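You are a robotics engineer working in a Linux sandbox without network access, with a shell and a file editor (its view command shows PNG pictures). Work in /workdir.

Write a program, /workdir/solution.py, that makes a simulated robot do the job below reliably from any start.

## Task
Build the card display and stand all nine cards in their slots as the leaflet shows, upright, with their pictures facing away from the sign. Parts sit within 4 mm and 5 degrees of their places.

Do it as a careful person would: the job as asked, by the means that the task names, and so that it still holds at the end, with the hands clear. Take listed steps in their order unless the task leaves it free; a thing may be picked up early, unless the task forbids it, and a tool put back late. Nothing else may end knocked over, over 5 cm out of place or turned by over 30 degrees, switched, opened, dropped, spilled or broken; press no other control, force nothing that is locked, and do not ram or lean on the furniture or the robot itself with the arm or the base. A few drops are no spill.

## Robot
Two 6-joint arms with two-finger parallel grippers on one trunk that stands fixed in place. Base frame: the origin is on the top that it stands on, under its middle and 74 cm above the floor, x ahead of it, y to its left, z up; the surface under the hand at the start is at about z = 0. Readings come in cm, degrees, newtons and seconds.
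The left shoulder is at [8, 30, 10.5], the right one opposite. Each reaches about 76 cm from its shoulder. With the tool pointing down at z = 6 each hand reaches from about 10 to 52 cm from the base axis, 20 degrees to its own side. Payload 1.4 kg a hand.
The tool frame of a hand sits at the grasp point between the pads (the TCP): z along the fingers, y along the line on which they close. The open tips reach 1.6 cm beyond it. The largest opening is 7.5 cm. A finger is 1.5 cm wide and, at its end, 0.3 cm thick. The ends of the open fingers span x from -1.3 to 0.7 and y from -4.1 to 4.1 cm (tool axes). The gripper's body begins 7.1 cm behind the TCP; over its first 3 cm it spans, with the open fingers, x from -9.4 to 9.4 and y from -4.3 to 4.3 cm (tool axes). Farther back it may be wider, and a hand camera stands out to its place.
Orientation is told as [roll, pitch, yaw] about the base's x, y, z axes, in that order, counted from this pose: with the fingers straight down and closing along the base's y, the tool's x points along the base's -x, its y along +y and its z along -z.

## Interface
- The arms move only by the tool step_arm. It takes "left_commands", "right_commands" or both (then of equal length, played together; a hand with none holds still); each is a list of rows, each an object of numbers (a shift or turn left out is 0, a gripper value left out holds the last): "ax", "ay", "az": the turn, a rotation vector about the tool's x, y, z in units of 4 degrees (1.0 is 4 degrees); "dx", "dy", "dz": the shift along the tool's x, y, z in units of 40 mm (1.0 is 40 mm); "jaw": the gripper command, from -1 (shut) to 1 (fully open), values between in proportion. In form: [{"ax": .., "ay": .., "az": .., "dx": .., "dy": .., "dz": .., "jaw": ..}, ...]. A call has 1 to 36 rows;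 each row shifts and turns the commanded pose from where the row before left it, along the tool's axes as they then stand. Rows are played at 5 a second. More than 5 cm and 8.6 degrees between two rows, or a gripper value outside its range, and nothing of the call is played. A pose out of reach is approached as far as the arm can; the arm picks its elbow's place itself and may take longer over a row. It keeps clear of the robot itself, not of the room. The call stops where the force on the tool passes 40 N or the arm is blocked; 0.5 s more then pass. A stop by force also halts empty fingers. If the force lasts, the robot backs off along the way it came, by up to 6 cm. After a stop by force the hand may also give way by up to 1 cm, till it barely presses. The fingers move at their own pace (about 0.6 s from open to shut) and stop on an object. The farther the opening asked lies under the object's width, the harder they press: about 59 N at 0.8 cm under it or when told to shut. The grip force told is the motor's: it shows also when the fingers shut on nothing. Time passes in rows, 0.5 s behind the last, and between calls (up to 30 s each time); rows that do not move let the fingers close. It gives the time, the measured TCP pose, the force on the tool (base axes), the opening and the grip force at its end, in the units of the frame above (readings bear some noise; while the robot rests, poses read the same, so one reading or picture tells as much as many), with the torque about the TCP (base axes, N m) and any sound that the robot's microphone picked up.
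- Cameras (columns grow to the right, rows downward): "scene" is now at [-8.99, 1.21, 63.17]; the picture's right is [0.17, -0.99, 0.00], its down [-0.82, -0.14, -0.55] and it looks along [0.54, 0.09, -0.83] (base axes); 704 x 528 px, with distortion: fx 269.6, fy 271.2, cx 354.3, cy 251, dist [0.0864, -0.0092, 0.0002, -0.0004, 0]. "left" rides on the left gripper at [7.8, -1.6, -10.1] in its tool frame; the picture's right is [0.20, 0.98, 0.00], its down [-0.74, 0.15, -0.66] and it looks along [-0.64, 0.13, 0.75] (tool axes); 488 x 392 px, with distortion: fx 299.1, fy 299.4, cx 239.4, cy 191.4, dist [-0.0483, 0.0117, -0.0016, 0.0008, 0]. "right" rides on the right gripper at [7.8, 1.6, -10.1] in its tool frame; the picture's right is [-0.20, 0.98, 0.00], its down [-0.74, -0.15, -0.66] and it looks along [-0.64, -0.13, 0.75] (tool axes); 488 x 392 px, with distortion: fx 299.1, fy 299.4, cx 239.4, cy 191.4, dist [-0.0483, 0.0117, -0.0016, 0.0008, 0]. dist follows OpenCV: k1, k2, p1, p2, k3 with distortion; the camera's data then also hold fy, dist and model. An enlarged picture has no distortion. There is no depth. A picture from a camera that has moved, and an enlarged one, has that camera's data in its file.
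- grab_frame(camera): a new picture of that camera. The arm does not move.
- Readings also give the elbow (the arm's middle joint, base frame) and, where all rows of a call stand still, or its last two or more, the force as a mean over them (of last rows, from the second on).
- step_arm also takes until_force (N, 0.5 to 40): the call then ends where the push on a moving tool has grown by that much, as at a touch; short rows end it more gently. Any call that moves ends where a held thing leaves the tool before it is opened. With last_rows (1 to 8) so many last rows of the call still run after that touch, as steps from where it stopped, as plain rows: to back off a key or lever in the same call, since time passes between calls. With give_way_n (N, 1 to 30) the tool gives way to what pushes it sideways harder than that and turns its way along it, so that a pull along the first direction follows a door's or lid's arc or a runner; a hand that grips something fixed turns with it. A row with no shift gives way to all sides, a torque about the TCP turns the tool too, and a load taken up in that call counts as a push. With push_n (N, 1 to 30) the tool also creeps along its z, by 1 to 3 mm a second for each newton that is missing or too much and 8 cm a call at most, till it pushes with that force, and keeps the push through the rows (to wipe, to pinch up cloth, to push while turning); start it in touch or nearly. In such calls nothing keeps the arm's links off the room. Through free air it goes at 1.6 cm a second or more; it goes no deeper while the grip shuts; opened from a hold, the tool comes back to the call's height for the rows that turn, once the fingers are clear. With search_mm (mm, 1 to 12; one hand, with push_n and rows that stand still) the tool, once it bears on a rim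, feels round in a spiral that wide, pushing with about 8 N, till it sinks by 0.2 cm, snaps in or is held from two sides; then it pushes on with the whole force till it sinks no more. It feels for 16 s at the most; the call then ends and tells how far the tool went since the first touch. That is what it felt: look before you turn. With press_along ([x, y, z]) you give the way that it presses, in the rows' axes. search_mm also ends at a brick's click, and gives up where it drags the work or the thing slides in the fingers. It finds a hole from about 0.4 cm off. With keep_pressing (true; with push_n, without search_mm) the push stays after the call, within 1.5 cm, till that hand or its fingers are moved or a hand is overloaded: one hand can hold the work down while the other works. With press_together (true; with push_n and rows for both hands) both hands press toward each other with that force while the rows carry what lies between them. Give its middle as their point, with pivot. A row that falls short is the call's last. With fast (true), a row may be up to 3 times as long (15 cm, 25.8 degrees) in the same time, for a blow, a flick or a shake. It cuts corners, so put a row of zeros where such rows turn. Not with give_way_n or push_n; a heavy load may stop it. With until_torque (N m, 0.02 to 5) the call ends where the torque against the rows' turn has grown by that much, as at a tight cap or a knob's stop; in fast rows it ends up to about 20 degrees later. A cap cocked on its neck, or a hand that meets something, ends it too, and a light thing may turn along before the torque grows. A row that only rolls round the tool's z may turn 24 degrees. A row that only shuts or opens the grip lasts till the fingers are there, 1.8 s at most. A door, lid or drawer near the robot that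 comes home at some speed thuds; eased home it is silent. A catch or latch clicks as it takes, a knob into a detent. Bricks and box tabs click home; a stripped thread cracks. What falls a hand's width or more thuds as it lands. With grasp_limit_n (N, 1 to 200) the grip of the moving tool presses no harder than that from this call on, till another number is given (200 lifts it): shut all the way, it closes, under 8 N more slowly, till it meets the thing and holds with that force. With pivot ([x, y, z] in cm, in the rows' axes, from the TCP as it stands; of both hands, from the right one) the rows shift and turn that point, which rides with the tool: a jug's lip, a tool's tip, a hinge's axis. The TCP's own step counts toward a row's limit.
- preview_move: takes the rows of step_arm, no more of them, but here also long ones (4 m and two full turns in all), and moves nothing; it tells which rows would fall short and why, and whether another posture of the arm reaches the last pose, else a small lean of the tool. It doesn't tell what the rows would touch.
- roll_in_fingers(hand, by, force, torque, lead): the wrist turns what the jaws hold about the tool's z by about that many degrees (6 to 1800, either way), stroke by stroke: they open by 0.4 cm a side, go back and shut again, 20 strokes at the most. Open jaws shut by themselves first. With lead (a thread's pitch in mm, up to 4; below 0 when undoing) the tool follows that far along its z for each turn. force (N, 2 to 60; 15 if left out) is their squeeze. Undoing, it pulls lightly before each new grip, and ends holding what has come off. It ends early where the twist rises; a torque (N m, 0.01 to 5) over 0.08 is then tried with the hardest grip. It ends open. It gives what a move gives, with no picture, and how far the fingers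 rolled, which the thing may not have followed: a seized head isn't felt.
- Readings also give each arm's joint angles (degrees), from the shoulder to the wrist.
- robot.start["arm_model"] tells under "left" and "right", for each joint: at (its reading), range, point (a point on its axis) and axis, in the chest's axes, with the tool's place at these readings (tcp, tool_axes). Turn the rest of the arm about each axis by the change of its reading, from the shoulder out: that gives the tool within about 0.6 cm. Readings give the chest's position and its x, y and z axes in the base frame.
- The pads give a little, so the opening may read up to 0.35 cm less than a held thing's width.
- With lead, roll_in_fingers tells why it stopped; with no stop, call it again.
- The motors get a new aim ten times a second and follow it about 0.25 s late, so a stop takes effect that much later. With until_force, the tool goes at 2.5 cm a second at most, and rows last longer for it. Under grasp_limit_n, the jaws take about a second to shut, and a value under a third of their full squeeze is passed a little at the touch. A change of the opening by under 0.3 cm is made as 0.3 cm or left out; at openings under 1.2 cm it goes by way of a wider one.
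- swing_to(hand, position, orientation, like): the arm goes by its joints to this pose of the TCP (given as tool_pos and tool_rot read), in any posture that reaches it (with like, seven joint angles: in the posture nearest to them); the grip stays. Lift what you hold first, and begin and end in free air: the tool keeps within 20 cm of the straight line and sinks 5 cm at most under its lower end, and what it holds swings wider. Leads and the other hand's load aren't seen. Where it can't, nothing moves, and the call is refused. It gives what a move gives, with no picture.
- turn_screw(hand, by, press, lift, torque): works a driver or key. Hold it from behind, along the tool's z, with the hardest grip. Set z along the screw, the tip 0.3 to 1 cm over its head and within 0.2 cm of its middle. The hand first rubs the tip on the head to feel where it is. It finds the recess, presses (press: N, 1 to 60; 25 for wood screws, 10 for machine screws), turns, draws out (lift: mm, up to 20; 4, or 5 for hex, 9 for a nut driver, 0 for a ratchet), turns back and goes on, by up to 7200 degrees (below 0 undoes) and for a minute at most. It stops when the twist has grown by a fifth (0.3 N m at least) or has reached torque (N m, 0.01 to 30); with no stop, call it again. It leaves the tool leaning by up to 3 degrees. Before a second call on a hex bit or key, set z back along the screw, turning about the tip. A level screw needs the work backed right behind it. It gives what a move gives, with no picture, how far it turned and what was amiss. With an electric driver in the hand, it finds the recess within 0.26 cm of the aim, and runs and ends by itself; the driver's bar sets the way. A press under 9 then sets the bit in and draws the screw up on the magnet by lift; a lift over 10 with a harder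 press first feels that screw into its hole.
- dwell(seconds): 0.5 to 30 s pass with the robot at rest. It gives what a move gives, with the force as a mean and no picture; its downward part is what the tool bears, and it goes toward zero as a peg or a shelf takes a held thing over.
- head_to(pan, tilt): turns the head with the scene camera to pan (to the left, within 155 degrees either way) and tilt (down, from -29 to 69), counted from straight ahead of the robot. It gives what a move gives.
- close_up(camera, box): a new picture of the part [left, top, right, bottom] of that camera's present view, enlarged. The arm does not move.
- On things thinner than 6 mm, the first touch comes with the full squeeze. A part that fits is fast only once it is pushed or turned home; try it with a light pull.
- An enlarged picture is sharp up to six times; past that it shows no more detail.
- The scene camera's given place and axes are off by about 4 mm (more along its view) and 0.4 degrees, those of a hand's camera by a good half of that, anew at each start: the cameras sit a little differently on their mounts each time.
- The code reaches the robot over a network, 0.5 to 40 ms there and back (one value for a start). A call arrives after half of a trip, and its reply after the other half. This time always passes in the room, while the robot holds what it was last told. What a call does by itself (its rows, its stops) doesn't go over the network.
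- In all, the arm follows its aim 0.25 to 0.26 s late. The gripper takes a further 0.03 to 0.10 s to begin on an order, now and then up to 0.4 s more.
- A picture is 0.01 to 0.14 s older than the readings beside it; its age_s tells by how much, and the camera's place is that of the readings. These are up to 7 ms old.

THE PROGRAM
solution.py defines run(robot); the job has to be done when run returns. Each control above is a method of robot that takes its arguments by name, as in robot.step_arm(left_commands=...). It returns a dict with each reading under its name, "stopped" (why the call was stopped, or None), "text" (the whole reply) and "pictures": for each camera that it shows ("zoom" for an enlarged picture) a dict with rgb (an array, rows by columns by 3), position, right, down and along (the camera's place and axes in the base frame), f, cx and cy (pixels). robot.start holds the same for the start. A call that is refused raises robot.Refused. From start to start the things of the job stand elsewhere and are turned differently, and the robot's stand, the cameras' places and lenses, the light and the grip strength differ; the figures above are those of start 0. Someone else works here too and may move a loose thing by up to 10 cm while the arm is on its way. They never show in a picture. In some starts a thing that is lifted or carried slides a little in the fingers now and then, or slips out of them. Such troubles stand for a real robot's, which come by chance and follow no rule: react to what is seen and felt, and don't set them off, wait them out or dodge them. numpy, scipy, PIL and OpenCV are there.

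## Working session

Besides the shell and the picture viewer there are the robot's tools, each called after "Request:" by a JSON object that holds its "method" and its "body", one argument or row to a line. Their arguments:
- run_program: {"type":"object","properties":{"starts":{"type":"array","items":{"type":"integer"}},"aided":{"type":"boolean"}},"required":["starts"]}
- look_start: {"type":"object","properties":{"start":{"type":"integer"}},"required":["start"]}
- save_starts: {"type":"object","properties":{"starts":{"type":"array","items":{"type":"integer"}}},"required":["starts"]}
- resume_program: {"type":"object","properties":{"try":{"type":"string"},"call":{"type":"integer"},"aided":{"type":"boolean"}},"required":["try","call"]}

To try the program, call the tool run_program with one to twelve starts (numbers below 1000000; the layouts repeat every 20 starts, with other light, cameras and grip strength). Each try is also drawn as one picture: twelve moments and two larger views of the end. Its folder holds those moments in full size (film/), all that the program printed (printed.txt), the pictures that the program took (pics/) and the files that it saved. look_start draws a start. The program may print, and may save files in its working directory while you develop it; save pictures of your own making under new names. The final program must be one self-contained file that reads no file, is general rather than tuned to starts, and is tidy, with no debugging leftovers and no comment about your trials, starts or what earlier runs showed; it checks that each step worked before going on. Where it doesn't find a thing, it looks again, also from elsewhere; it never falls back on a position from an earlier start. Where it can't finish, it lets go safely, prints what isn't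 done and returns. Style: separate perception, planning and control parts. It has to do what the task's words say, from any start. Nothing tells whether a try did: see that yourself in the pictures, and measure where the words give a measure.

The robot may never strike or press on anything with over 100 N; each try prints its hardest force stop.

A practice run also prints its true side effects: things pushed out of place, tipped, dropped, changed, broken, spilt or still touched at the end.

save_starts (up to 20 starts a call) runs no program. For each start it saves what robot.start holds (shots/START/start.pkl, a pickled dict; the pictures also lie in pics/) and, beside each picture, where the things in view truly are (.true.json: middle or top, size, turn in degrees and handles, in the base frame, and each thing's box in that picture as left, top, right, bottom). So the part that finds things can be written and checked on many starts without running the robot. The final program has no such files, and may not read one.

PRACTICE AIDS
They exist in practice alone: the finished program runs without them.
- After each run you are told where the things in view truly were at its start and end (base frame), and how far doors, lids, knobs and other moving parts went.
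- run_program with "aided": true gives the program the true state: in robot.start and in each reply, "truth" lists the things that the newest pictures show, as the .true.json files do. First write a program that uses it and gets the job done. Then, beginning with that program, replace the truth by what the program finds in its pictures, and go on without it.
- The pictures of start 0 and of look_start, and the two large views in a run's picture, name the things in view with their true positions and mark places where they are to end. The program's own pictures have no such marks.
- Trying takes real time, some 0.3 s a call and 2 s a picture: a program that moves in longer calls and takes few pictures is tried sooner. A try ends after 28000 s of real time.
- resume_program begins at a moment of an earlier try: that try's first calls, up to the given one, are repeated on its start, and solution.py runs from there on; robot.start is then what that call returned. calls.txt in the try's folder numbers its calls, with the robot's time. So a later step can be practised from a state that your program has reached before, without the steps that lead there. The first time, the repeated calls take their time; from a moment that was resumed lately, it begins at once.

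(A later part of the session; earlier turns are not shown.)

```bash
cd /workdir; cat src/75_hands.py
```

```text
IN_HAND = np.array([0.7 * DEG, 2.0 * DEG, 0.7 * DEG, 0.25, 0.04, 0.25])      # doubts about a held part, in the tool's axes
SLIDING = np.array([0, 3.5 * DEG, 0, 0.4, 0, 0.4])                           # how it may slide between the pads
GRIP_LEEWAY = np.array([1.5 * DEG, 2 * DEG, 1.5 * DEG, 0.25, 0.15, 0.25])
WALL_LEEWAY = np.array([2 * DEG, 2 * DEG, 1.5 * DEG, 0.4, 0.08, 0.2])
SEATED = spread(1.0, 0.4, 0.06, 0.25)                                         # doubts about a part in its place
PUSH_DOWN = np.r_[0, 0, 0, -Z]
SOFT_GRIP, FULL_GRIP = 2, 200
PUSH_OPENING, PAST_UPRIGHT = 1.0, 0.12      # a card that is pushed this far past its slot's middle stays up
PUSH_POINTS = np.outer((-0.4, 1.5), Z)      # from where to where along the tool a finger meets the card
GIVE = 25.0         # a pressing arm bends by a cm for so many newtons without its readings showing it


def around(point, size):
    return point + size * np.array(list(itertools.product((-1, 1), repeat=3)))


def grips_something(arm, width):
    """Whether the shut fingers are as far apart as a thing of this width leaves them."""
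    return max(width - 0.45, 0.07) < arm.opening < width + 0.25


class Hands:
    """Taking, handing over and putting in; each is checked, and raises Trouble if it did not work."""

    def __init__(self, bench):
        self.bench, self.world, self.driver = bench, bench.world, bench.driver

    def station(self, part, leg, where, depth):
        return Station(Room(self.world, leg.arm, [part], other_arm=False), part.shape, where, depth, leg.grips())

    def line_to(self, arm, tool, step=0.5):
        """Postures on the straight line from where the tool is to this pose."""
        goal = arm.solve(tool)
        start = arm.true_tool(arm.joints)
        shares = np.linspace(0, 1, 2 + int(np.linalg.norm(tool[:3, 3] - start[:3, 3]) / step))[1:, None]
        postures = arm.solve(pose(start[:3, 3] + shares * (tool - start)[:3, 3], shares * turn_of(tool @ inverse(start)))
                             @ shifted(start, -start[:3, 3]))
        if not arm.slack(postures).min() > 0:
            raise Trouble(f"the {arm.hand} arm cannot reach")
        return np.vstack([postures, goal])

    def approach(self, arm, thing, grip, way_out, opening, leeway, pause=0.0):
        """Bring the open fingers round a thing: look from a little way off, then go in straight."""
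        bench, planned = self.bench, thing.pose() @ grip
        way = straight_way(Room(self.world, arm, other_arm=False), planned, way_out, 4, 9, opening)
        bench.make_way(arm, way, opening)
        bench.go(arm, way[-1], opening)
        watched = bench.base if thing.parent is bench.base else thing
        bench.matches.pop(watched, None)
        bench.look(arm)
        if bench.matches.get(watched, 1) < SEEN and thing.parent is not bench.other(arm).tool:
            raise Astray(watched)
        observers = [each for each in [bench.other(arm)] if not each.held()]
        bench.measure(lambda: self.world.errors(thing, arm.tool, planned, 0.6 * leeway), self.world.family(thing),
                      [around(planned[:3, 3], 5)], observers, 2)
        tool = thing.pose() @ grip
        say('  approach',arm.hand,thing.name,'way',len(way),'moved',(inverse(planned)@tool)[:3,3],'match',bench.matches.get(thing))  # dbg
        if np.linalg.norm((tool - planned)[:3, 3]) > 2.0:
            raise Trouble(f"the {thing.name} has moved")
        self.driver.glide(arm, self.line_to(arm, shifted(tool, (len(way) - 1) * 0.45 * way_out), 1.0))
        self.driver.glide(arm, self.line_to(arm, shifted(tool, pause * way_out), 0.6))
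        if np.linalg.norm(arm.tool.pose()[:3, 3] - tool[:3, 3] - pause * way_out) > 1.0:
            self.withdraw(arm, way_out)
            raise Trouble(f"something is in the way at the {thing.name}")
        self.driver.settle(arm, shifted(tool, pause * way_out), shifted(tool, pause * way_out), leeway, 6)
        return tool

    def withdraw(self, arm, way_out, least=4.0, most=8.0):
        room = Room(self.world, arm)
        way = straight_way(room, arm.true_tool(arm.joints), way_out, least, most, arm.opening, arm.load())
        self.driver.glide(arm, way)

    def close(self, arm, width):
        self.driver.set_fingers(arm, 0.0, grasp_limit_n=FULL_GRIP)
        say('  closed',arm.opening,'of',width)  # dbg
        return grips_something(arm, width)

    def relax(self, arm):
        """Stop pressing, so that nothing springs when the fingers open."""
        self.driver.play(arm, [arm.joints + self.driver.lead(arm, arm.joints)] * 2)

    def grasp(self, part, leg, tool, way_out):
        """Close the fingers on a part. The pads bring it into their plane; within that it stays as it was."""
        arm = leg.arm
        tool = self.approach(arm, part, inverse(part.pose()) @ tool, way_out, finger_opening(leg.width), GRIP_LEEWAY)
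        off = inverse(arm.tool.pose()) @ tool
        if not self.close(arm, leg.width):
            self.driver.set_fingers(arm, finger_opening(leg.width))
            self.withdraw(arm, way_out)
            raise Astray(part)
        self.world.attach(part, arm.tool, pose(off[:3, 3] * (1, 0, 1), turn_of(off) * Y) @ inverse(leg.grip), np.zeros(6))
        self.world.loosen(part, IN_HAND, inverse(part.local))
        part.width = leg.width

    def sees_held(self, arm, least_looseness):
        """Look how the held part sits in the fingers. Tells whether it was seen there."""
        part, bench = arm.held(), self.bench
        if not grips_something(arm, part.width):
            raise Astray(part)
        for looseness in (least_looseness, 2.5 * least_looseness):
            self.world.loosen(part, looseness * SLIDING, inverse(part.local))
            bench.matches.pop(part, None)
            before = part.local  # dbg
            bench.look(arm)
            say('  in hand',part.name,bench.matches.get(part),(part.local@inverse(before))[:3,3],turn_of(part.local@inverse(before))/DEG)  # dbg
            if bench.matches.get(part, 1) > SEEN:
                return True
        return False

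    def inspect(self, arm):
        """Make sure how the held part sits in the fingers, if need be with the other hand's camera."""
        part = arm.held()
        if not self.sees_held(arm, 1.0):
            self.world.loosen(part, SLIPPED, inverse(part.local))
            self.bench.look_at(part, (20, 40))
            say('  other hand',self.bench.matches.get(part))  # dbg
            if self.bench.matches.get(part, 0) < SEEN:
                raise Astray(part)

    def take(self, part, leg):
        arm, depth = leg.arm, part.depth
        station = self.station(part, leg, part.pose(), depth)
        part.homes.append((part.pose(), depth))
        self.grasp(part, leg, station.tools[0], station.exits[0])
        self.withdraw(arm, Z, depth + MOUTH_GAP, 8.0)
        self.inspect(arm)

    def check_grip(self, arm):
        """If the held part has slipped out of the fingers, search for it."""
        part = arm.held()
        if part and not self.close(arm, part.width):
            self.world.detach(part)
            part.known = False
            self.withdraw(arm, Z, 0.0, 6.0)
            self.bench.find(part)

    def put_down(self, arm):
        """Lay the held part on a free spot of the table."""
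        part, posture = arm.held(), resting_posture(Room(self.world, arm), self.bench.random)
        if posture is None:
            raise Trouble(f"there is no room to put down the {part.name}")
        self.bench.go(arm, posture)
        self.lower(arm, 0.5, 1.0)
        self.world.detach(part)
        self.driver.set_fingers(arm, finger_opening(part.width))
        self.withdraw(arm, -arm.tool.pose()[:3, 2])

    def hand_over(self, giver, leg):
        part, taker, bench = giver.held(), leg.arm, self.bench
        width = part.width
        bench.go(giver, giver.solve(leg.meeting @ inverse(part.local)))
        self.inspect(giver)
        tool = part.pose() @ leg.grip
        self.grasp(part, leg, tool, -tool[:3, 2])
        self.driver.set_fingers(giver, finger_opening(width))
        self.withdraw(giver, -giver.tool.pose()[:3, 2], 5.0, 9.0)
        self.inspect(taker)
        bench.park(giver)

    def put_in(self, arm, place):
        """Line the held part up over its place, lower it in, press it home and let go."""
        part, bench = arm.held(), self.bench
        goal = aim_for(place, bench.base)
        station = self.station(part, Leg.of(arm), goal, place.depth)
        if not np.isfinite(station.merits[0]):
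            raise Trouble(f"the {place.name} cannot be reached with this grip")
        self.world.relabel(part, inverse(station.tools[0] @ part.local) @ goal)
        part.homes.append((goal, place.depth))
        over = place.depth + MOUTH_GAP
        way = straight_way(Room(self.world, arm, other_arm=False), self.tool_over(arm, place, over), Z, 0, 3,
                           part.width, arm.load())
        bench.make_way(arm, way)
        bench.go(arm, way[-1])
        bench.matches.pop(bench.base, None)
        self.inspect(arm)
        if bench.matches.get(bench.base, 1) < SEEN:
            bench.confirm(bench.base)
        try:
            self.feel_in(arm, place)
        except Trouble:
            self.withdraw(arm, Z, place.depth + 1, place.depth + 4)
            raise
        self.let_go(arm, place, station.exits[0])

    def let_go(self, arm, place, way_out):
        """Leave the held part in its place. The grip is eased and opens by stages, so that the part gets no flick."""
        part, base = arm.held(), self.bench.base
        self.driver.set_fingers(arm, 0.0, grasp_limit_n=SOFT_GRIP)
        say('  let go',*off_of(self,part,place))  # dbg
        place.part, part.depth = part, place.depth
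        self.world.attach(part, base, inverse(base.pose()) @ aim_for(place, base), SEATED)
        for opening in (part.width + 0.2, part.width + 0.5, finger_opening(part.width)):
            self.driver.set_fingers(arm, opening)
        self.withdraw(arm, way_out)

    def reseat(self, part, leg, place, where):
        """Grip a part that sits badly in its place, as if it stood at this pose; press it home and let go."""
        arm = leg.arm
        station = self.station(part, leg, where, place.depth)
        self.grasp(part, leg, station.tools[0], station.exits[0])
        self.world.relabel(part, inverse(station.tools[0] @ inverse(leg.grip)) @ where)
        place.part = None
        if self.press_home(arm, place):
            return self.let_go(arm, place, station.exits[0])
        self.withdraw(arm, Z, place.depth + 1, place.depth + 4)

    def straighten(self, card, leg, place):
        """Push the top of a leaning card with one finger, slowly, until the card stands upright on its own edge."""
        arm, driver, seat = leg.arm, self.driver, aim_for(place, self.bench.base)
        start, end = push_stroke(card, seat)
        way_in, way_out = (self.station(card, leg, where, place.depth).exits[0] for where in (start, end))
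        self.approach(arm, card, inverse(card.pose()) @ start @ leg.grip, way_in, finger_opening(leg.width), GRIP_LEEWAY)
        driver.set_fingers(arm, PUSH_OPENING, grasp_limit_n=SOFT_GRIP)
        seat, way = aim_for(place, self.bench.base), -np.sign((inverse(seat) @ start)[1, 3]) * Y
        goal = PAST_UPRIGHT + (arm.opening - CARD_THICKNESS) / 2
        aim = goal - 0.3 - (transform(leg.grip, PUSH_POINTS) @ way).max()
        driver.glide(arm, self.line_to(arm, seat @ pose(aim * way) @ leg.grip, 0.15))
        for _ in range(8):
            left = goal - (transform(inverse(seat) @ arm.tool.pose(), PUSH_POINTS) @ way).max()
            say('   push',way[1],'left %.2f aim %.2f z %.2f'%(left,aim-goal,(inverse(seat)@arm.tool.pose()@inverse(leg.grip))[2,3]),arm.opening)  # dbg
            if left < 0:
                break
            aim += np.clip(left + 0.04, 0.08, 0.15)
            driver.glide(arm, arm.solve(seat @ pose(aim * way) @ leg.grip)[None])
        self.world.attach(card, self.bench.base, inverse(self.bench.base.pose()) @ seat, SEATED)
        driver.set_fingers(arm, PUSH_OPENING + 0.6)
        driver.glide(arm, self.line_to(arm, seat @ pose(0.15 * way) @ leg.grip, 0.15))
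        driver.set_fingers(arm, finger_opening(leg.width))
        self.withdraw(arm, way_out)

    def tool_over(self, arm, place, height, aside=np.zeros(3)):
        return aim_for(place, self.bench.base) @ flat_poses(aside, height) @ inverse(arm.held().local)

    def aside(self, arm, place, read):
        """The held part's x, y and yaw from its place when the tool's pose reads so."""
        return flat_row(inverse(aim_for(place, self.bench.base)) @ arm.true_tool(arm.posture(read)) @ arm.held().local)

    def heights(self, part, place):
        """How far each end of a part is above its seat."""
        return transform(inverse(aim_for(place, self.bench.base)) @ part.pose(), place.ends)[:, 2]

    def measure_against(self, arm, place, tolerances, fresh=False):
        """Look until it is known to within these tolerances how the held part stands to its place."""
        part, bench = arm.held(), self.bench
        mouth = aim_for(place, bench.base) @ pose(place.depth * Z)
        supports = [support.part if support else bench.base for support in place.supports]

        def errors():
            return np.vstack([self.world.errors(part, bench.base, mouth, tolerances)[:3]]
                             + [self.world.errors(part, support, mouth @ pose(end), tolerances)[3:] / np.sqrt(2)
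                                for end, support in zip(place.ends, supports)])

        ends = transform(mouth, place.ends)
        details = [np.vstack([around(end, 2.5) for end in ends] + [around(mouth[:3, 3] + 5 * Z, 2.5)])]
        details += [around(end, 3.0) for end in ends if np.linalg.norm(place.ends[0]) > 5]
        bench.measure(errors, [part] + self.world.family(bench.base), details, [bench.other(arm)], fresh=fresh)

    def feel_in(self, arm, place):
        """Set the part down on its mouth, here and there, until it goes in."""
        over, misses, drift = place.depth + MOUTH_GAP, [], np.zeros(3)
        for attempt in range(12):
            self.driver.glide(arm, self.line_to(arm, self.tool_over(arm, place, over), 0.4))
            if attempt % 3 == 0:
                if attempt:
                    self.sees_held(arm, 0.5)
                    self.world.loosen(self.bench.base, 0.1 * NUDGED)
                self.measure_against(arm, place, 0.3 * place.tolerances, fresh=attempt > 0)
            aim = next_aim([self.aside(arm, place, read)[:2] for read in misses], place.tolerances[3:5])
            mouth = aim_for(place, self.bench.base) @ pose(place.depth * Z)
            settled = self.driver.settle(arm, self.tool_over(arm, place, over, np.r_[aim, 0] - drift), mouth, 0.45 * place.tolerances)
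            start = self.aside(arm, place, arm.read)
            say('  lined up',place.name,attempt,settled,'aim',aim,*off_of(self,arm.held(),place))  # dbg
            if not self.sink(arm, place, 4.0):
                drift += (self.aside(arm, place, arm.read) - start - drift) / min(attempt + 1.3, 2.5)
                misses.append(arm.read)
            elif self.press_home(arm, place):
                return
            self.relax(arm)
        raise Trouble(f"the {place.name} does not go in")

    def lower(self, arm, way, force):
        """Straight down by this much, and then press with this force."""
        tools = shifted(arm.true_tool(arm.joints), np.outer(np.linspace(0, way, 2 + int(way / 0.2))[1:], -Z))
        postures = arm.solve(tools)
        self.driver.glide(arm, np.vstack([postures, postures[-1:]]), force * PUSH_DOWN)

    def sink(self, arm, place, force):
        """Lower the part bit by bit while it follows, pressing with this force at most. Tells whether it has entered."""
        part, way, push = arm.held(), MOUTH_GAP + 0.15, 0.0
        for _ in range(14):
            before = self.heights(part, place).mean()
            self.lower(arm, way, push)
            height = self.heights(part, place).mean()
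            say('   sink',push,*off_of(self,part,place),self.heights(part,place))  # dbg
            if before - height > 0.15 + push / GIVE:
                way, push = np.clip(height + 0.2, 0.3, 0.6), 0.0
            elif not push:
                way, push = 0.1, force
            else:
                break
        return self.heights(part, place).max() < place.depth - place.grab

    def press_home(self, arm, place):
        """Press the part down, ever harder until a picture shows that it is home or that it has missed its place."""
        part = arm.held()
        for force in (0.0, 10.0, 18.0):
            if force:
                self.sink(arm, place, force)
            self.relax(arm)
            self.world.loosen(self.bench.base, 0.05 * NUDGED)
            self.sees_held(arm, 0.3)
            self.measure_against(arm, place, np.array([1, 1, 1, 1, 1, 0.12]))
            heights = self.heights(part, place)
            say('   seen',*off_of(self,part,place),heights)  # dbg
            if heights.min() < 0.18 and heights.mean() < 0.27:
                return True
            if heights.max() > place.depth - 0.3:
                break
        return False

    def rake(self, arm, part, way, lies):
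        """Swing a shelf closer with the fingertips behind it, and see where it has gone."""
        start = part.local  # dbg
        tool = self.approach(arm, part, inverse(part.pose()) @ way[0], Z, 0.0, GRIP_LEEWAY)
        way = tool @ inverse(way[0]) @ way
        self.driver.glide(arm, arm.solve(np.concatenate([way, way[-3:-2]])), PUSH_DOWN)
        self.withdraw(arm, Z, 3.0)
        part.local = lies[-1]
        self.bench.confirm(part, lies[:-3:5], spread(0, 3.0, 0.8, 0))
        say('  raked',flat_row(start)/[1,1,DEG],flat_row(part.local)/[1,1,DEG],flat_row(lies[-1])/[1,1,DEG])  # dbg

    def push_leaflet(self, arm, way, pushed):
        """Push the leaflet with the fingertips to this pose, and see where it has gone."""
        bench, driver = self.bench, self.driver
        way_in = straight_way(Room(self.world, arm, other_arm=False), way[0], Z, 4, 9, 0.0)
        bench.make_way(arm, way_in, 0.0)
        bench.go(arm, way_in[-1], 0.0)
        driver.glide(arm, way_in[::-1])
        bench.leaflet.homes.append((bench.leaflet.pose(), 0.0))
        bench.leaflet.local = pushed
        driver.drag(arm, way, np.eye(4))
        driver.glide(arm, arm.solve(way[-3:3:-1]))
        self.withdraw(arm, Z)
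        bench.measure_leaflet()

    def slide_base(self, arm, grip, way):
        """Pinch a wall of the base and drag it along the way, pressing as hard as its friction asks."""
        base, driver = self.bench.base, self.driver
        tool = self.approach(arm, base, grip, Z, WALL_OPENING, WALL_LEEWAY, WALL_DEPTH + 0.4)
        self.lower(arm, WALL_DEPTH + 0.4, 0.0)
        say('  wall',(inverse(tool)@arm.tool.pose())[:3,3])  # dbg
        if (arm.tool.pose() - tool)[2, 3] < 0.4 and self.close(arm, WALL_WIDTH):
            grip = inverse(base.pose()) @ arm.tool.pose()
            self.bench.make_way(arm, arm.solve(way @ grip), WALL_OPENING)
            driver.drag(arm, np.concatenate([way, way[-1:]]) @ grip, inverse(grip))
            self.relax(arm)
            self.relax(arm)
            base.local = flat_poses(flat_row(arm.tool.pose() @ inverse(grip)))
            self.world.doubt(base, spread(0.03, 3.0, 0.7, 0.03))
            for tray in self.bench.fixtures[1:3]:
                if footprint_gaps(way, base.shape, [tray]).min() < 2.0:
                    self.world.loosen(tray, spread(0, 1.5, 0.5, 0))
        driver.set_fingers(arm, WALL_OPENING)
        self.withdraw(arm, Z)
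```

```bash
cd /workdir; cat src/70_task.py; cat src/60_control.py
```

```text
# ======================================================================================
# The task
# ======================================================================================

RAISED = np.array([0.0, -15.0, 80.0, 40.0, 90.0, 0.0])       # well above everything on the table
PARKED = RAISED - (25, 0, 0, 0, 0, 0)
TALLEST = 27.0
NUDGED = spread(0, 2.0, 0.9, 0)
SLIPPED = np.array([1.2 * DEG, 7 * DEG, 1.2 * DEG, 0.8, 0.08, 0.8])      # doubts about a held part that does not fit
UNSEEN = np.array([3 * DEG, 1.2 * DEG, 0.6 * DEG, 0.1, 0.06, 0.3])       # how a card may have moved in its slot
EXAMINED = np.array([0.5 * DEG, 1 * DEG, 1.5 * DEG, 0.12, 0.1, 0.15])    # how exactly a placed part is measured
SEEN = 0.5                # this share of its edges shows that a thing is there
SCAN_POINTS = sorted(itertools.product((45, 65, 25), (-12, -42, 18)), key=lambda p: abs(p[0] - 45) + abs(p[1] + 12))


class Bench:
    """The things on the table, and the looking that keeps them known."""

    def __init__(self, robot):
        self.world = world = World(robot.start)
        self.driver = Driver(robot, world)
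        self.left, self.right = world.arms["left"], world.arms["right"]
        self.random = np.random.default_rng(0)
        self.base, self.white_tray, self.green_tray, self.leaflet = self.fixtures = [
            world.add(name, None, np.eye(4), np.zeros(6), shape)
            for name, shape in (("base", base_shape()), ("white tray", white_tray_shape()),
                                ("green tray", green_tray_shape()), ("leaflet", leaflet_shape()))]
        for root in self.fixtures:
            root.known = False
        held, lying = spread(0.5, 0.4, 0.04, 0.02), spread(0.05, 0.5, 0.15, 0.02)
        self.sides = [world.add("side", self.white_tray, pose((*place, TRAY_FLOOR)), held, side_shape())
                      for place in SIDE_HOLDERS]
        self.posts = [world.add("post", self.white_tray, pose((*place, TRAY_FLOOR)), held, post_shape())
                      for place in POST_HOLDERS]
        self.cards = [world.add(paint + " card", self.white_tray, pose((*place, CARD_HOLDER_FLOOR)), held, card_shape(paint))
                      for place, paint in zip(CARD_HOLDERS, PACKED_CARDS)]
        for parts, depth in ((self.sides, HOLDER_TOP - TRAY_FLOOR), (self.posts, POST_HOLDER_TOP - TRAY_FLOOR),
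                             (self.cards, HOLDER_TOP - CARD_HOLDER_FLOOR)):
            for part in parts:
                part.depth = depth
        self.shelves = [world.add("shelf", self.green_tray, pose((0, y, TRAY_FLOOR)), lying, shelf_shape())
                        for y in SHELF_PLACES]
        self.sign = world.add("sign", self.green_tray, pose((0, SIGN_PLACE, TRAY_FLOOR)), lying, sign_shape())
        self.matches = {}       # for each thing, the share of its edges that was found when it was last in view
        self.disturbed = False  # whether a thing in plain view has been missing
        self.blank = world.snapshot()

    def other(self, arm):
        return self.left if arm is self.right else self.right

    def go(self, arm, posture, opening=None):
        """Take the arm to a posture, round everything; the other arm makes way if it has to."""
        self.make_way(arm, posture[None], opening)
        if not self.travel(arm, posture, opening, 150):
            if not self.other(arm).held():
                self.park(self.other(arm))
            if not self.travel(arm, posture, opening, 700):
                raise Trouble(f"the {arm.hand} arm finds no way")

    def travel(self, arm, posture, opening, tries):
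        """Go by a wide way or else, slowly, by a narrow one. Tells whether there was one."""
        for gap, most_tries, speed in ((WIDE_GAP, 60, 1.0), (NARROW_GAP, tries, 0.6)):
            router = Router(Room(self.world, arm), max(arm.opening, opening or 0), gap, self.random)
            way = router.route(arm.joints, posture, most_tries)
            if way is not None:
                if gap<2 or len(way)>4: say('    way',gap,len(way))  # dbg
                self.driver.follow(arm, way[1:], speed * (0.7 if arm.held() else 1.0), opening)
                return True
        return False

    def make_way(self, arm, postures, opening=None):
        alone, together = (Room(self.world, arm, other_arm=both).gaps(postures, opening or arm.opening, arm.load())
                           for both in (False, True))
        if np.any(together < np.minimum(alone, 1.5) - 0.01) and not self.other(arm).held():
            self.park(self.other(arm))

    def park(self, arm):
        if np.abs(arm.joints - PARKED).max() > 3:
            if not self.travel(arm, PARKED, None, 700):
                raise Trouble(f"the {arm.hand} arm finds no way out")
            self.driver.anchor(arm)

    def look(self, arm, box=None):
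        """Take a picture, and fit all that is known to it."""
        view = View(self.world, arm, self.driver.picture(arm, box))
        world, shaky = self.world, [thing for thing in self.world.things() if self.world.shaky(thing)]
        fits = {root: track(world, view, root, [thing for thing in world.family(root) if thing not in shaky],
                            SLIPPED if root.parent else NUDGED)
                for root in world.roots() if root is not self.leaflet}
        for root, fit in fits.items():
            self.matches.update(fit.matches)
            self.disturbed |= fit.total > 100 and fit.overall < 0.3
        for thing in shaky:
            fit = fits[thing.parent].good and best_fit(world, view, thing, [thing.local], np.zeros(6), 0.65)
            if fit:
                fits[thing] = fit
                self.matches.update(fit.matches)
        return view, fits

    def look_from(self, side, arm, target):
        """Take a picture of a point from high up, as nearly from this side as can be."""
        options = viewpoints(Room(self.world, arm), target, (32, 55), self.random, 40, TALLEST)
        if not len(options):
            return None
        back = unit((arm.true_tool(options) @ arm.camera.local)[:, :3, 3] - target)
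        self.go(arm, options[np.argmax(back @ side - 0.002 * np.linalg.norm((options - arm.joints) * LEVERS, axis=1)
                                       + self.random.uniform(0, 0.15, len(options)))])
        return self.look(arm)[0]

    def survey(self):
        """Raise the arms, forget all, and find the base, the trays and the leaflet from high above."""
        for arm in self.world.arms.values():
            self.go(arm, RAISED)
            self.driver.anchor(arm)
        self.world.restore(self.blank)
        self.disturbed = False
        for root in self.fixtures:
            root.known = False
        for arm in (self.right, self.left, self.right):
            for point in SCAN_POINTS:
                view = self.look_from(Z, arm, np.r_[point, 2.0])
                for root in self.fixtures:
                    if view and not root.known and (root is self.base or self.base.known):
                        locate(self.world, view, root)
                if all(root.known for root in self.fixtures):
                    return self.measure_leaflet()
            self.park(arm)
        raise Trouble("not found: " + ", ".join(root.name for root in self.fixtures if not root.known))

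    def measure_leaflet(self):
        """Locate the leaflet with its whole face in view; from the side, one of its panels may be taken for another."""
        for arm in (self.right, self.left, self.right):
            face = self.leaflet.pose() @ self.leaflet.shape.boxes[0]
            view = self.look_from(-face[:3, 1], arm, face[:3, 3])
            before = self.world.snapshot()
            was = flat_row(self.leaflet.local)/[1,1,DEG]  # dbg
            fit = view and locate(self.world, view, self.leaflet)
            say('leaflet',was,flat_row(self.leaflet.local)/[1,1,DEG],fit and (fit.total,fit.overall,fit.merit))  # dbg
            if fit and fit.merit > 30:
                return
            self.world.restore(before)

    def look_for(self, arm, point, matter, distances, things=None, ceiling=0.0):
        """Go where a picture tells most about what matters, and take it."""
        options = viewpoints(Room(self.world, arm), point, distances, self.random, 14, ceiling)
        gains = [gain_of_view(self.world, arm, option, things or self.world.things(), matter)
                 - 0.002 * np.linalg.norm((option - arm.joints) * LEVERS) for option in options]
        if gains:
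            self.go(arm, options[np.argmax(gains)])
            return self.look(arm)[0]
        return None

    def calibrate(self, arm, thing, ceiling):
        """Take the picture of a thing that tells most about the errors of the arm's readings."""
        every = np.eye(len(self.world.covariance))
        matter = np.vstack([every[arm.zeros.unknowns] / 0.05,
                            every[arm.mount.unknowns] / spread(0.03, 0.03, 0.03, 0.03)[:, None],
                            every[arm.camera.unknowns] / spread(0.03, 0.03, 0.02, 0.02)[:, None]])
        self.look_for(arm, thing.pose()[:3, 3], matter, (18, 50), ceiling=ceiling)

    def measure(self, matter, things, details, observers, most=4, fresh=False):
        """Take pictures until the errors that matter (a function that gives their rows) are each known to within one.

        The details are sets of points that are worth enlarging. Only the observers may move for a better view;
        for a fresh look they must.
        """
        used = set()
        for _ in range(most):
            rows = matter()
            say('    doubt %.2f'%self.world.doubt_of(rows))  # dbg
            if self.world.doubt_of(rows) < 1 and not fresh:
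                return True
            stands = [(arm, arm.joints, 0.0) for arm in self.world.arms.values() if not fresh]
            for arm in observers:
                stands += [(arm, posture, 0.25 + 0.002 * np.linalg.norm((posture - arm.joints) * LEVERS)) for posture in
                           viewpoints(Room(self.world, arm), np.vstack(details).mean(0), (16, 42), self.random, 8)]
            options = [(gain_of_view(self.world, arm, posture, things, rows, points) - cost, arm, posture, number)
                       for arm, posture, cost in stands for number, points in enumerate(details)
                       if (arm, number) not in used or cost]
            gain, arm, posture, number = max(options, key=lambda option: option[0], default=(0, None, None, 0))
            if arm is None or (gain < 0.08 and not fresh):
                break
            fresh = False
            if np.abs(posture - arm.joints).max() > 0.1:
                self.go(arm, posture)
                used = {each for each in used if each[0] is not arm}
            used.add((arm, number))
            self.look(arm, Sight(arm, details[number]).box)
        return self.world.doubt_of(matter()) < 1

    def free_arms(self, point):
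        """The arms that hold nothing, the nearer first."""
        return sorted((arm for arm in self.world.arms.values() if not arm.held()),
                      key=lambda arm: np.linalg.norm(arm.chain.foot - point))

    def look_at(self, thing, distances):
        """Take a picture that tells well where a thing is."""
        middle = transform(thing.pose(), thing.shape.skin).mean(0)
        rows = np.eye(len(self.world.covariance))[thing.unknowns] / spread(0.2, 0.2, 0.03, 0.03)[:, None]
        self.matches.pop(thing, None)
        for arm in self.free_arms(middle):
            view = self.look_for(arm, middle, rows, distances, [thing], 8.0)
            if view:
                return view
        return None

    def confirm(self, thing, guesses=(), deviations=NUDGED):
        """Make sure by a new picture that a thing is where it is thought to be, or at a guess, or else find it."""
        for _ in range(2):
            view = self.look_at(thing, (22, 50))
            if view and (len(guesses) or self.matches.get(thing, 0) < SEEN):
                fit = best_fit(self.world, view, thing, [thing.local, *guesses], deviations)
                self.matches[thing] = fit.matches.get(thing, 0) if fit else 0
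            if self.matches.get(thing, 0) > SEEN:
                return
        self.find(thing)

    def study(self, part):
        """Measure a part that has been found anew, and tell by its details which way round it is."""
        merits = np.zeros(len(part.shape.twins))
        for _ in range(3):
            view = self.look_at(part, (18, 38))
            merits += twin_merits(self.world, view, part) if view else 0
            say('  study',part.name,merits)  # dbg
        if merits.argmax():
            self.world.relabel(part, part.shape.twins[merits.argmax()])
            self.look_at(part, (18, 38))

    def find(self, thing):
        """Search for a thing that is not where it was, and for what it stood on."""
        last, root = thing.pose()[:3, 3], thing.lineage()[-1]
        self.matches.pop(thing, None)
        for point in [last[:2]] * 3 + SCAN_POINTS:
            for arm in self.free_arms(np.r_[point, 0]):
                view = self.look_from(Z, arm, np.r_[point, 2.0])
                if view and root in self.fixtures and self.matches.get(root, 0) < SEEN:
                    fit = locate(self.world, view, root)
                    self.matches.update(fit.matches if fit else {})
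                if self.matches.get(thing, 0) > SEEN:
                    return
                if view and thing not in self.fixtures and locate_part(self.world, view, thing, point):
                    self.study(thing)
                    say('found',thing.name,thing.pose()[:3,3],thing.pose()[2,:3],thing.depth,'was',last,self.matches.get(thing))  # dbg
                    if self.matches.get(thing, 0) > SEEN:
                        return
        raise Trouble(f"the {thing.name} is not to be found")

    def examine(self, parts):
        """Measure afresh how these parts stand on the base."""
        middles = [part.pose() @ pose(part.shape.middle) for part in parts]
        for part in parts:
            self.world.loosen(part, UNSEEN * (1 if part in self.cards else 0.4))
            self.matches.pop(part, None)

        def errors():
            return np.vstack([self.world.errors(part, self.base, middle, EXAMINED) for part, middle in zip(parts, middles)])

        points = np.vstack([transform(part.pose(), part.shape.skin) for part in parts])
        for _ in range(2):
            self.measure(errors, self.world.family(self.base), [points], self.free_arms(points.mean(0)), fresh=True)
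            if all(self.matches.get(part, 0) > SEEN for part in parts):
                return
        for part in parts:
            if self.matches.get(part, 0) < SEEN:
                self.confirm(part, [part.local], 2 * UNSEEN)


# ======================================================================================
# Control
# ======================================================================================

STIFFNESS = np.array([80, 80, 80, 10, 10, 10]) * DEG           # N m for each degree that a joint is held back
STICTION = np.array([0.3, 0.7, 0.45, 0.5, 0.45, 0.42])         # how far a command leads when a joint breaks away
JOINT_LAG = np.array([0.155, 0.5, 0.33, 0.22, 0.235, 0.21])    # how far friction holds a moving joint back
JOINT_SCATTER = np.array([0.1, 0.2, 0.15, 0.17, 0.17, 0.17])   # how exactly a joint can be set
JOINT_SETS = np.array(list(itertools.product((0, 1), repeat=6)), bool)
ROW_SHIFT, ROW_TURN, MOST_ROWS = 4.0, 4 * DEG, 36
NO_WRENCH = np.zeros(6)


class Trouble(Exception):
    """A step did not work."""


class Stopped(Trouble):
    """The robot ended a move early."""


class Astray(Trouble):
    """A thing is not where it was thought to be."""

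    def __init__(self, thing):
        super().__init__(f"the {thing.name} is not where it should be")
        self.thing = thing


class Sag:
    """Learns how far an arm's joints come to rest from their commands, friction aside."""

    def __init__(self):
        self.samples, self.weights = np.zeros((0, 3, 6)), np.zeros((0, 6))

    def kinship(self, postures):
        squares = np.sum((postures[..., None, :] - self.samples[:, 0]) ** 2, -1)
        return 0.1 * np.exp(-squares / 10000) + 0.01 * np.exp(-squares / 200)

    def note(self, posture, miss, moved):
        self.samples = np.concatenate([self.samples[-150:], [[posture, miss, np.where(moved, 0.2, 3.0) ** 2]]])
        postures, misses, variances = self.samples.transpose(1, 0, 2)
        kinship = self.kinship(postures)
        self.weights = np.transpose([np.linalg.solve(kinship + np.diag(variance), miss)
                                     for variance, miss in zip(variances.T, misses.T)])

    def at(self, postures):
        return self.kinship(postures) @ self.weights


class Driver:
    """Sends the arms through postures, and keeps the world's model up with the readings."""

    def __init__(self, robot, world):
        self.robot, self.world = robot, world
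        self.commands = {arm: arm.read for arm in world.arms.values()}
        self.sags = {arm: Sag() for arm in world.arms.values()}
        self.habits = {arm: np.eye(4) for arm in world.arms.values()}      # what else it takes to arrive, hereabouts

    def call(self, control, **arguments):
        try:
            return getattr(self.robot, control)(**arguments)
        except self.robot.Refused as refusal:
            raise Trouble(f"{control} was refused: {refusal}") from refusal

    def note(self, reply):
        for hand, arm in self.world.arms.items():
            arm.moved_to(read_pose(reply[hand + "_tool_pos"], reply[hand + "_tool_rot"]))
            arm.opening = max(reply[hand + "_width"], 0.0)
        return reply

    def wait(self, seconds):
        self.note(self.call("dwell", seconds=seconds))

    def picture(self, arm, box=None):
        """A picture, taken when the arm is at rest where it was last read."""
        for _ in range(4):
            if box is None:
                picture = self.call("grab_frame", camera=arm.hand)["pictures"][arm.hand]
            else:
                picture = self.call("close_up", camera=arm.hand, box=box)["pictures"]["zoom"]
            shift, turn = size_of(inverse(arm.read @ arm.given_camera) @ camera_pose(picture))
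            if shift < 0.35 and turn < 0.4 * DEG:
                break
            say('!! not at rest',shift,turn/DEG)  # dbg
            self.wait(1.0)
        return picture

    def lead(self, arm, postures, wrench=NO_WRENCH):
        """How far commands have to lead for the tool to bear its load, and to press with this torque and force."""
        wrench, part = np.broadcast_to(wrench, np.shape(postures)), arm.held()
        if part:
            lever = arm.chain.tool(postures)[..., :3, :3] @ transform(part.local, part.shape.middle[None])[0] / 100
            wrench = wrench + part.shape.weight * np.concatenate([np.cross(lever, Z), 0 * lever + Z], -1)
        torques = np.einsum("...ij,...i->...j", arm.chain.rates(postures), wrench * [1, 1, 1, 0.01, 0.01, 0.01]) / DEG
        return self.sags[arm].at(postures) + torques / STIFFNESS

    def play(self, arm, commands, opening=None, **options):
        """One row for each of these joint commands, or more where a step is too long for a row."""
        chain = arm.chain
        path = [chain.solve(self.commands[arm])]
        for command in np.clip(chain.solve(arm.reading(np.array(commands)) @ self.habits[arm]), chain.low, chain.high):
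            shift, turn = size_of(inverse(chain.tool(path[-1])) @ chain.tool(command))
            length = max(shift / 4.6, turn / (8.2 * DEG))
            path += list(line(path[-1], command, 2 if length < 1 else 3 + int(length))[1:])
        for first in range(1, len(path), MOST_ROWS):
            self.send(arm, chain.tool(np.array(path[first:first + MOST_ROWS])), opening, **options)

    def send(self, arm, tools, opening, **options):
        steps = inverse(np.concatenate([[self.commands[arm]], tools[:-1]])) @ tools
        rows = [dict(zip(("dx", "dy", "dz", "ax", "ay", "az"), map(float, row)))
                for row in np.c_[steps[:, :3, 3] / ROW_SHIFT, turn_of(steps) / ROW_TURN]]
        if opening is not None:
            rows[0]["jaw"] = float(np.clip(2 * opening / OPEN - 1, -1, 1))
        reply = self.note(self.call("step_arm", **{arm.hand + "_commands": rows}, **options))
        fell_short = "out of reach" in reply["text"]
        if fell_short: say('!! fell short',arm.joints)  # dbg
        self.commands[arm] = arm.read if reply["stopped"] or fell_short else tools[-1]
        if reply["stopped"]:
            raise Stopped(f"the {arm.hand} arm was stopped: {reply['stopped']}")

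    def anchor(self, arm):
        """In free air: name the pose outright, so that the rows that follow start from a known command."""
        tool = arm.read
        try:
            self.note(self.call("swing_to", hand=arm.hand, position=tool[:3, 3].tolist(),
                                orientation=pose_angles(tool).tolist()))
        except Trouble as trouble:
            say('!! anchor',trouble)  # dbg
            return
        self.commands[arm] = tool

    def set_fingers(self, arm, opening, **options):
        self.send(arm, self.commands[arm][None], opening, **options)

    def glide(self, arm, postures, wrench=NO_WRENCH, opening=None):
        """Through postures that lie close together, one a row, leading each joint by its friction."""
        postures = np.asarray(postures)
        heading = np.clip(np.diff(np.vstack([arm.joints, postures]), axis=0) / 0.08, -1, 1)
        self.play(arm, postures + self.lead(arm, postures, wrench) + JOINT_LAG * heading, opening)

    def follow(self, arm, way, speed=1.0, opening=None):
        """Through free air along straight joint moves, slowing down at each corner."""
        postures, self.habits[arm] = [arm.joints], np.eye(4)
        for corner in way:
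            start = postures[-1]
            tools = arm.chain.tool(line(start, corner, 21))
            shifts, turns = size_of(inverse(tools[:-1]) @ tools[1:])
            pace = max(shifts.max() / 3.0, turns.max() / (5.3 * DEG))
            share = np.linspace(0, 1, 3 + int(20 * pace / speed))[1:, None]
            postures += list(start + (corner - start) * share * share * (3 - 2 * share))
        postures, last_leg = np.array(postures[1:] + 2 * postures[-1:]), postures[-1] - start
        heading = np.clip(np.diff(np.vstack([arm.joints, postures]), axis=0) / 0.08, -1, 1)
        heading[-3:] = np.clip(last_leg, -1, 1)
        self.play(arm, postures + self.lead(arm, postures) + JOINT_LAG * heading, opening)
        miss = postures[-1] - arm.joints
        shift, turn = size_of(inverse(arm.chain.tool(arm.joints)) @ arm.chain.tool(postures[-1]))
        if shift > 1.8 or turn > 3.5 * DEG:
            say('!! miss',miss,arm.joints,shift,turn/DEG)  # dbg
            raise Stopped(f"the {arm.hand} arm did not arrive")
        self.sags[arm].note(arm.joints, self.sags[arm].at(arm.joints) + np.clip(miss, -0.7, 0.7), np.abs(last_leg) > 2.0)
        self.make_up_for(arm, miss, 0.0)

    def make_up_for(self, arm, miss, share):
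        """Add a miss to the commands from now on, but only this share of what friction may account for."""
        by_friction = np.clip(miss, -0.6, 0.6)
        here, there = arm.chain.tool(arm.joints + np.outer((0, 1), share * by_friction + 0.8 * (miss - by_friction)))
        self.habits[arm] = self.habits[arm] @ inverse(here) @ there

    def drag(self, arm, tools, middle):
        """Move something over the table through these tool poses, pressing ever harder while its middle lags."""
        wrench, opening = np.array([0, 0, 0, 0, 0, 1.0]), arm.opening
        for goal in tools:
            for _ in range(5):
                self.glide(arm, [arm.solve(goal)], wrench)
                tool, rates = arm.tool.pose(), arm.chain.rates(arm.joints)[2:5]
                lag = np.r_[turn_of(goal @ inverse(tool))[2], (goal - tool)[:2, 3]]
                wrench[2:5] += 0.7 * np.linalg.solve(rates / STIFFNESS @ rates.T * (1, 0.01, 0.01) / DEG, lag)
                wrench[2:5] /= max(1.0, abs(wrench[2]) / 1.8, np.linalg.norm(wrench[3:5]) / 16)
                off = np.linalg.norm(((goal - tool) @ middle)[:2, 3]) + 12 * abs(lag[0])
                say('   drag',flat_row(tool@middle)/[1,1,DEG],flat_row(goal@middle)/[1,1,DEG],wrench[2:5],'z %.2f'%(tool-goal)[2,3],arm.opening)  # dbg
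                if off < 1.0:
                    break
            if off > 3.0 or arm.opening < opening - 0.9:
                return

    def settle(self, arm, tool, frame, tolerances, tries=10):
        """Nudge the joints until a frame that rides with the tool is as near its goal as the tolerances ask."""
        goal = arm.solve(tool)
        to_frame = adjoint(inverse(shifted(frame, -tool[:3, 3])))
        rates = to_frame @ arm.chain.rates(goal) / tolerances[:, None]
        for _ in range(tries):
            miss = rates @ (goal - arm.joints)
            if miss @ miss < 1:
                return True
            steps = [np.linalg.solve((rates * chosen).T @ (rates * chosen) + np.eye(6), (rates * chosen).T @ miss)
                     for chosen in JOINT_SETS[1:]]
            costs = [np.sum((miss - rates @ step) ** 2) + 0.5 * np.sum((rates * chosen * JOINT_SCATTER) ** 2)
                     for step, chosen in zip(steps, JOINT_SETS[1:])]
            step, chosen = steps[np.argmin(costs)], JOINT_SETS[1 + np.argmin(costs)]
            target = arm.joints + step
            rest = target + self.lead(arm, target)
            self.play(arm, [rest + 1.3 * STICTION * np.sign(step) * chosen, rest, rest])
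            self.make_up_for(arm, target - arm.joints, 0.3)
        return False
```

```bash
cd /workdir; grep -vE "look|doubt|drag|checkpoint" runs/048_start65/log.txt | sed -n '/^plan sign/,$p' | cut -c1-190 | grep -vE "sink" | head -120
```

```text
plan sign -4.03 [('right', array([0. , 0. , 3.7]), array([-0.67, -0.  , -0.74])), ('left', array([6. , 0. , 2.2]), array([0.21, 0.  , 0.98])), ('right', array([0. , 0. , 2.2]), array([ 0.59,
> take t=98
  approach right sign way 20 moved [ 0. -0.  0.] match 0.7848998645418569
  closed 2.16 of 2.2
  in hand sign 0.858964780660776 [-0.15 -0.   -0.  ] [ 0.08 -0.09 -0.  ]
> hand_over t=98
  in hand sign 0.7244274218877157 [-0.01  0.    0.02] [-0.07 -0.03 -0.04]
  approach left sign way 20 moved [ 0.01 -0.01  0.01] match 0.8636010065497812
  closed 2.16 of 2.2
  in hand sign 0.5517882871589228 [-0.18  0.   -0.  ] [-0.03 -0.08 -0.02]
> hand_over t=99
  in hand sign 0.8025169521814087 [-0.1   0.01  0.06] [0.31 0.15 0.1 ]
  approach right sign way 20 moved [0.17 0.1  0.  ] match 0.7269465762835282
  closed 2.16 of 2.2
  in hand sign 0.6576246426385992 [-0.05 -0.01 -0.13] [-0.27 -0.24 -0.34]
  in hand sign 0.793045117209355 [-0.09 -0.    0.07] [ 0.01 -0.02  0.01]
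  lined up sign 0 True aim [0. 0.] [ 0.   -0.07  2.9 ] [0.5 0.  0.3]
  in hand sign 0.7539625687866794 [-0.03  0.    0.04] [ 0.01  0.05 -0.03]
   seen [-0.18 -0.58 -0.21] [ 0.7  0.3 -0.2] [-0.16 -0.25]
  let go [-0.17 -0.56 -0.21] [ 0.8  0.3 -0.2]
  sits sign 0.81 [ 0.04 -0.55  0.  ] [ 6.17 -0.05 -0.11]
> mend t=115
  sits sign 0.81 [ 0.04 -0.55  0.  ] [ 6.17 -0.05 -0.11]
reseat sign ('right', array([0. , 0. , 2.2]), array([ 0.59,  0.  , -0.81]))
  approach right sign way 20 moved [ 0.02 -0.12 -0.02] match 0.79
  closed 2.16 of 2.2
  in hand sign 0.7632172983884812 [-0.01  0.02 -0.11] [0.43 0.07 0.13]
   seen [-0.04 -0.55 -0.17] [-0.   0.8 -0.2] [-0.05 -0.28]
  let go [-0.04 -0.52 -0.17] [-0.1  0.7  0.2]
    way 2.8 5
    way 2.8 6
  tracked base 0.79 0.25 -> 0.72 0.42 [ 0.14  0.05 -0.  ]
  tracked base 0.56 0.33 -> 0.77 0.51 [-0.07 -0.33 -0.  ]
  sits sign 0.85 [-0.01 -0.43  0.  ] [ 2.13 -0.01 -0.91]
> mend t=128
  sits sign 0.85 [-0.01 -0.43  0.  ] [ 2.13 -0.01 -0.91]
reseat sign ('right', array([0. , 0. , 2.2]), array([ 0.59,  0.  , -0.81]))
  approach right sign way 20 moved [-0.03  0.08  0.06] match 0.9901111595905744
  closed 2.16 of 2.2
  in hand sign 0.7317293219122232 [-0.07  0.    0.02] [-0.11 -0.15 -0.07]
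   seen [ 0.07 -0.55 -0.22] [ 1.3  0.4 -0.1] [-0.17 -0.27]
  let go [ 0.11 -0.63 -0.16] [ 1.2  0.2 -0.1]
    way 2.8 5
  sits sign 0.64 [ 0.17 -0.62  0.  ] [ 3.54  0.05 -0.19]
> mend t=140
  sits sign 0.64 [ 0.17 -0.62  0.  ] [ 3.54  0.05 -0.19]
reseat sign ('right', array([0. , 0. , 2.2]), array([ 0.59,  0.  , -0.81]))
  approach right sign way 20 moved [ 0.03 -0.03 -0.05] match 0.6284109776533102
  closed 2.16 of 2.2
  in hand sign 0.8416036888957024 [ 0.07  0.01 -0.14] [0.54 0.12 0.2 ]
   seen [-0.04 -0.61 -0.23] [ 1.3  0.6 -0.4] [-0.14 -0.32]
  let go [-0.02 -0.62 -0.23] [ 1.2  0.6 -0.4]
  sits sign 0.78 [-0.07 -0.55  0.05] [ 2.45  0.34 -0.11]
> mend t=151
  sits sign 0.78 [-0.07 -0.55  0.05] [ 2.45  0.34 -0.11]
reseat sign ('right', array([0. , 0. , 2.2]), array([ 0.59,  0.  , -0.81]))
  approach right sign way 20 moved [-0.01 -0.05  0.09] match 0.907623122503728
  closed 2.17 of 2.2
  in hand sign 0.779799907847687 [-0.06  0.    0.09] [-0.01 -0.38  0.15]
   seen [ 0.09 -0.54 -0.2 ] [1.2 0.5 0.3] [-0.13 -0.27]
  let go [ 0.1  -0.54 -0.2 ] [1.2 0.5 0.3]
  sits sign 0.79 [ 0.06 -0.62  0.  ] [ 2.51 -0.01  0.25]
> mend t=163
  sits sign 0.79 [ 0.06 -0.62  0.  ] [ 2.51 -0.01  0.25]
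reseat sign ('right', array([0. , 0. , 2.2]), array([ 0.59,  0.  , -0.81]))
  approach right sign way 20 moved [ 0.    0.   -0.01] match 0.9351343129887993
  closed 2.16 of 2.2
  in hand sign 0.8963271508029863 [-0.07  0.02 -0.04] [ 0.43 -0.1   0.26]
   seen [ 0.14 -0.63 -0.1 ] [1.2 0.6 0.2] [-0.02 -0.18]
  let go [ 0.13 -0.64 -0.07] [1.2 0.6 0.1]
  sits sign 0.73 [-0.05 -0.53  0.  ] [ 3.38  0.1  -0.24]
> fill t=174
plan yellow card -0.77 [('right', array([-1.2,  0. ,  7.3]), array([ 0.41,  0.  , -0.91]))]
> take t=174
  approach right yellow card way 20 moved [-0.  0.  0.] match 0.6840995036322495
  closed 0.15 of 0.24
  in hand yellow card 0.883028863966465 [-0.02 -0.    0.02] [ 0.13 -0.92  0.07]
    way 2.8 5
  in hand yellow card 0.9426659254395232 [-0.   -0.    0.03] [0.   0.01 0.01]
  lined up yellow card 0 False aim [0. 0.] [-0.    0.03  1.43] [0.9 1.2 0.6]
  in hand yellow card 0.8555707887366966 [ 0.01  0.   -0.  ] [-0.   -0.06  0.  ]
   seen [0.03 0.   0.08] [1.  1.3 0.6] [0.15 0.01]
  let go [0.03 0.   0.07] [1.  1.3 0.6]
> fill t=179
plan blue card -1.08 [('right', array([1.2, 0. , 7.3]), array([ 0.5 ,  0.  , -0.87]))]
> take t=179
    way 2.8 7
  approach right blue card way 11 moved [ 0. -0. -0.] match 0.7172118309471343
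  closed 0.15 of 0.24
  in hand blue card 0.7571286677809085 [0.19 0.01 0.3 ] [ 0.3  -2.49  0.13]
    way 2.8 10
  in hand blue card 0.683579319235632 [-0.01 -0.    0.12] [ 0.04  0.46 -0.02]
  lined up blue card 0 False aim [0. 0.] [-0.01 -0.05  1.59] [1.2 0.1 0.1]
  in hand blue card 0.6645968716319014 [0.   0.   0.01] [ 0.01 -0.05  0.  ]
   seen [ 0.08 -0.01  0.02] [ 1.3 -0.1  0.2] [0.01 0.02]
  let go [ 0.08 -0.05  0.01] [ 1.3 -0.1  0.1]
> fill t=185
plan red card -0.83 [('right', array([0. , 0. , 7.3]), array([ 0.67,  0.  , -0.74]))]
> take t=185
    way 2.8 5
  approach right red card way 15 moved [ 0. -0. -0.] match 0.8873151630725501
  closed 0.14 of 0.24
  in hand red card 0.9215864899805656 [-0.08  0.    0.07] [ 0.19 -1.02  0.09]
    way 2.8 7
  in hand red card 0.9288634470864838 [-0.05 -0.   -0.03] [-0.   -0.03  0.04]
  lined up red card 0 True aim [0. 0.] [0.   0.   1.62] [1.1 0.7 0. ]
  in hand red card 0.8193078802691566 [ 0.  0. -0.] [-0.   -0.02  0.  ]
   seen [ 0.11 -0.05 -0.  ] [0.6 0.7 0. ] [ 0.04 -0.04]
  let go [ 0.09 -0.1  -0.  ] [ 0.6  0.7 -0.1]
  sits red card 0.90 [0.02 0.54 0.  ] [-6.01  0.45 -0.08]
  sits blue card 0.87 [-0.02 -0.12  0.  ] [3.18 0.3  0.01]
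  sits yellow card 1.00 [0.02 0.08 0.  ] [0.2  0.17 0.27]
> fill t=195
plan purple card -2.33 [('right', array([2.4, 0. , 3.5]), array([ 0.5 ,  0.  , -0.87]))]
> take t=196
    way 1.3 5
  approach right purple card way 11 moved [-0.  0.  0.] match 0.8586052242590456
  closed 0.14 of 0.24
  in hand purple card 0.8322547117217642 [-0.1  -0.   -0.08] [0.02 0.05 0.17]
    way 2.8 8
```

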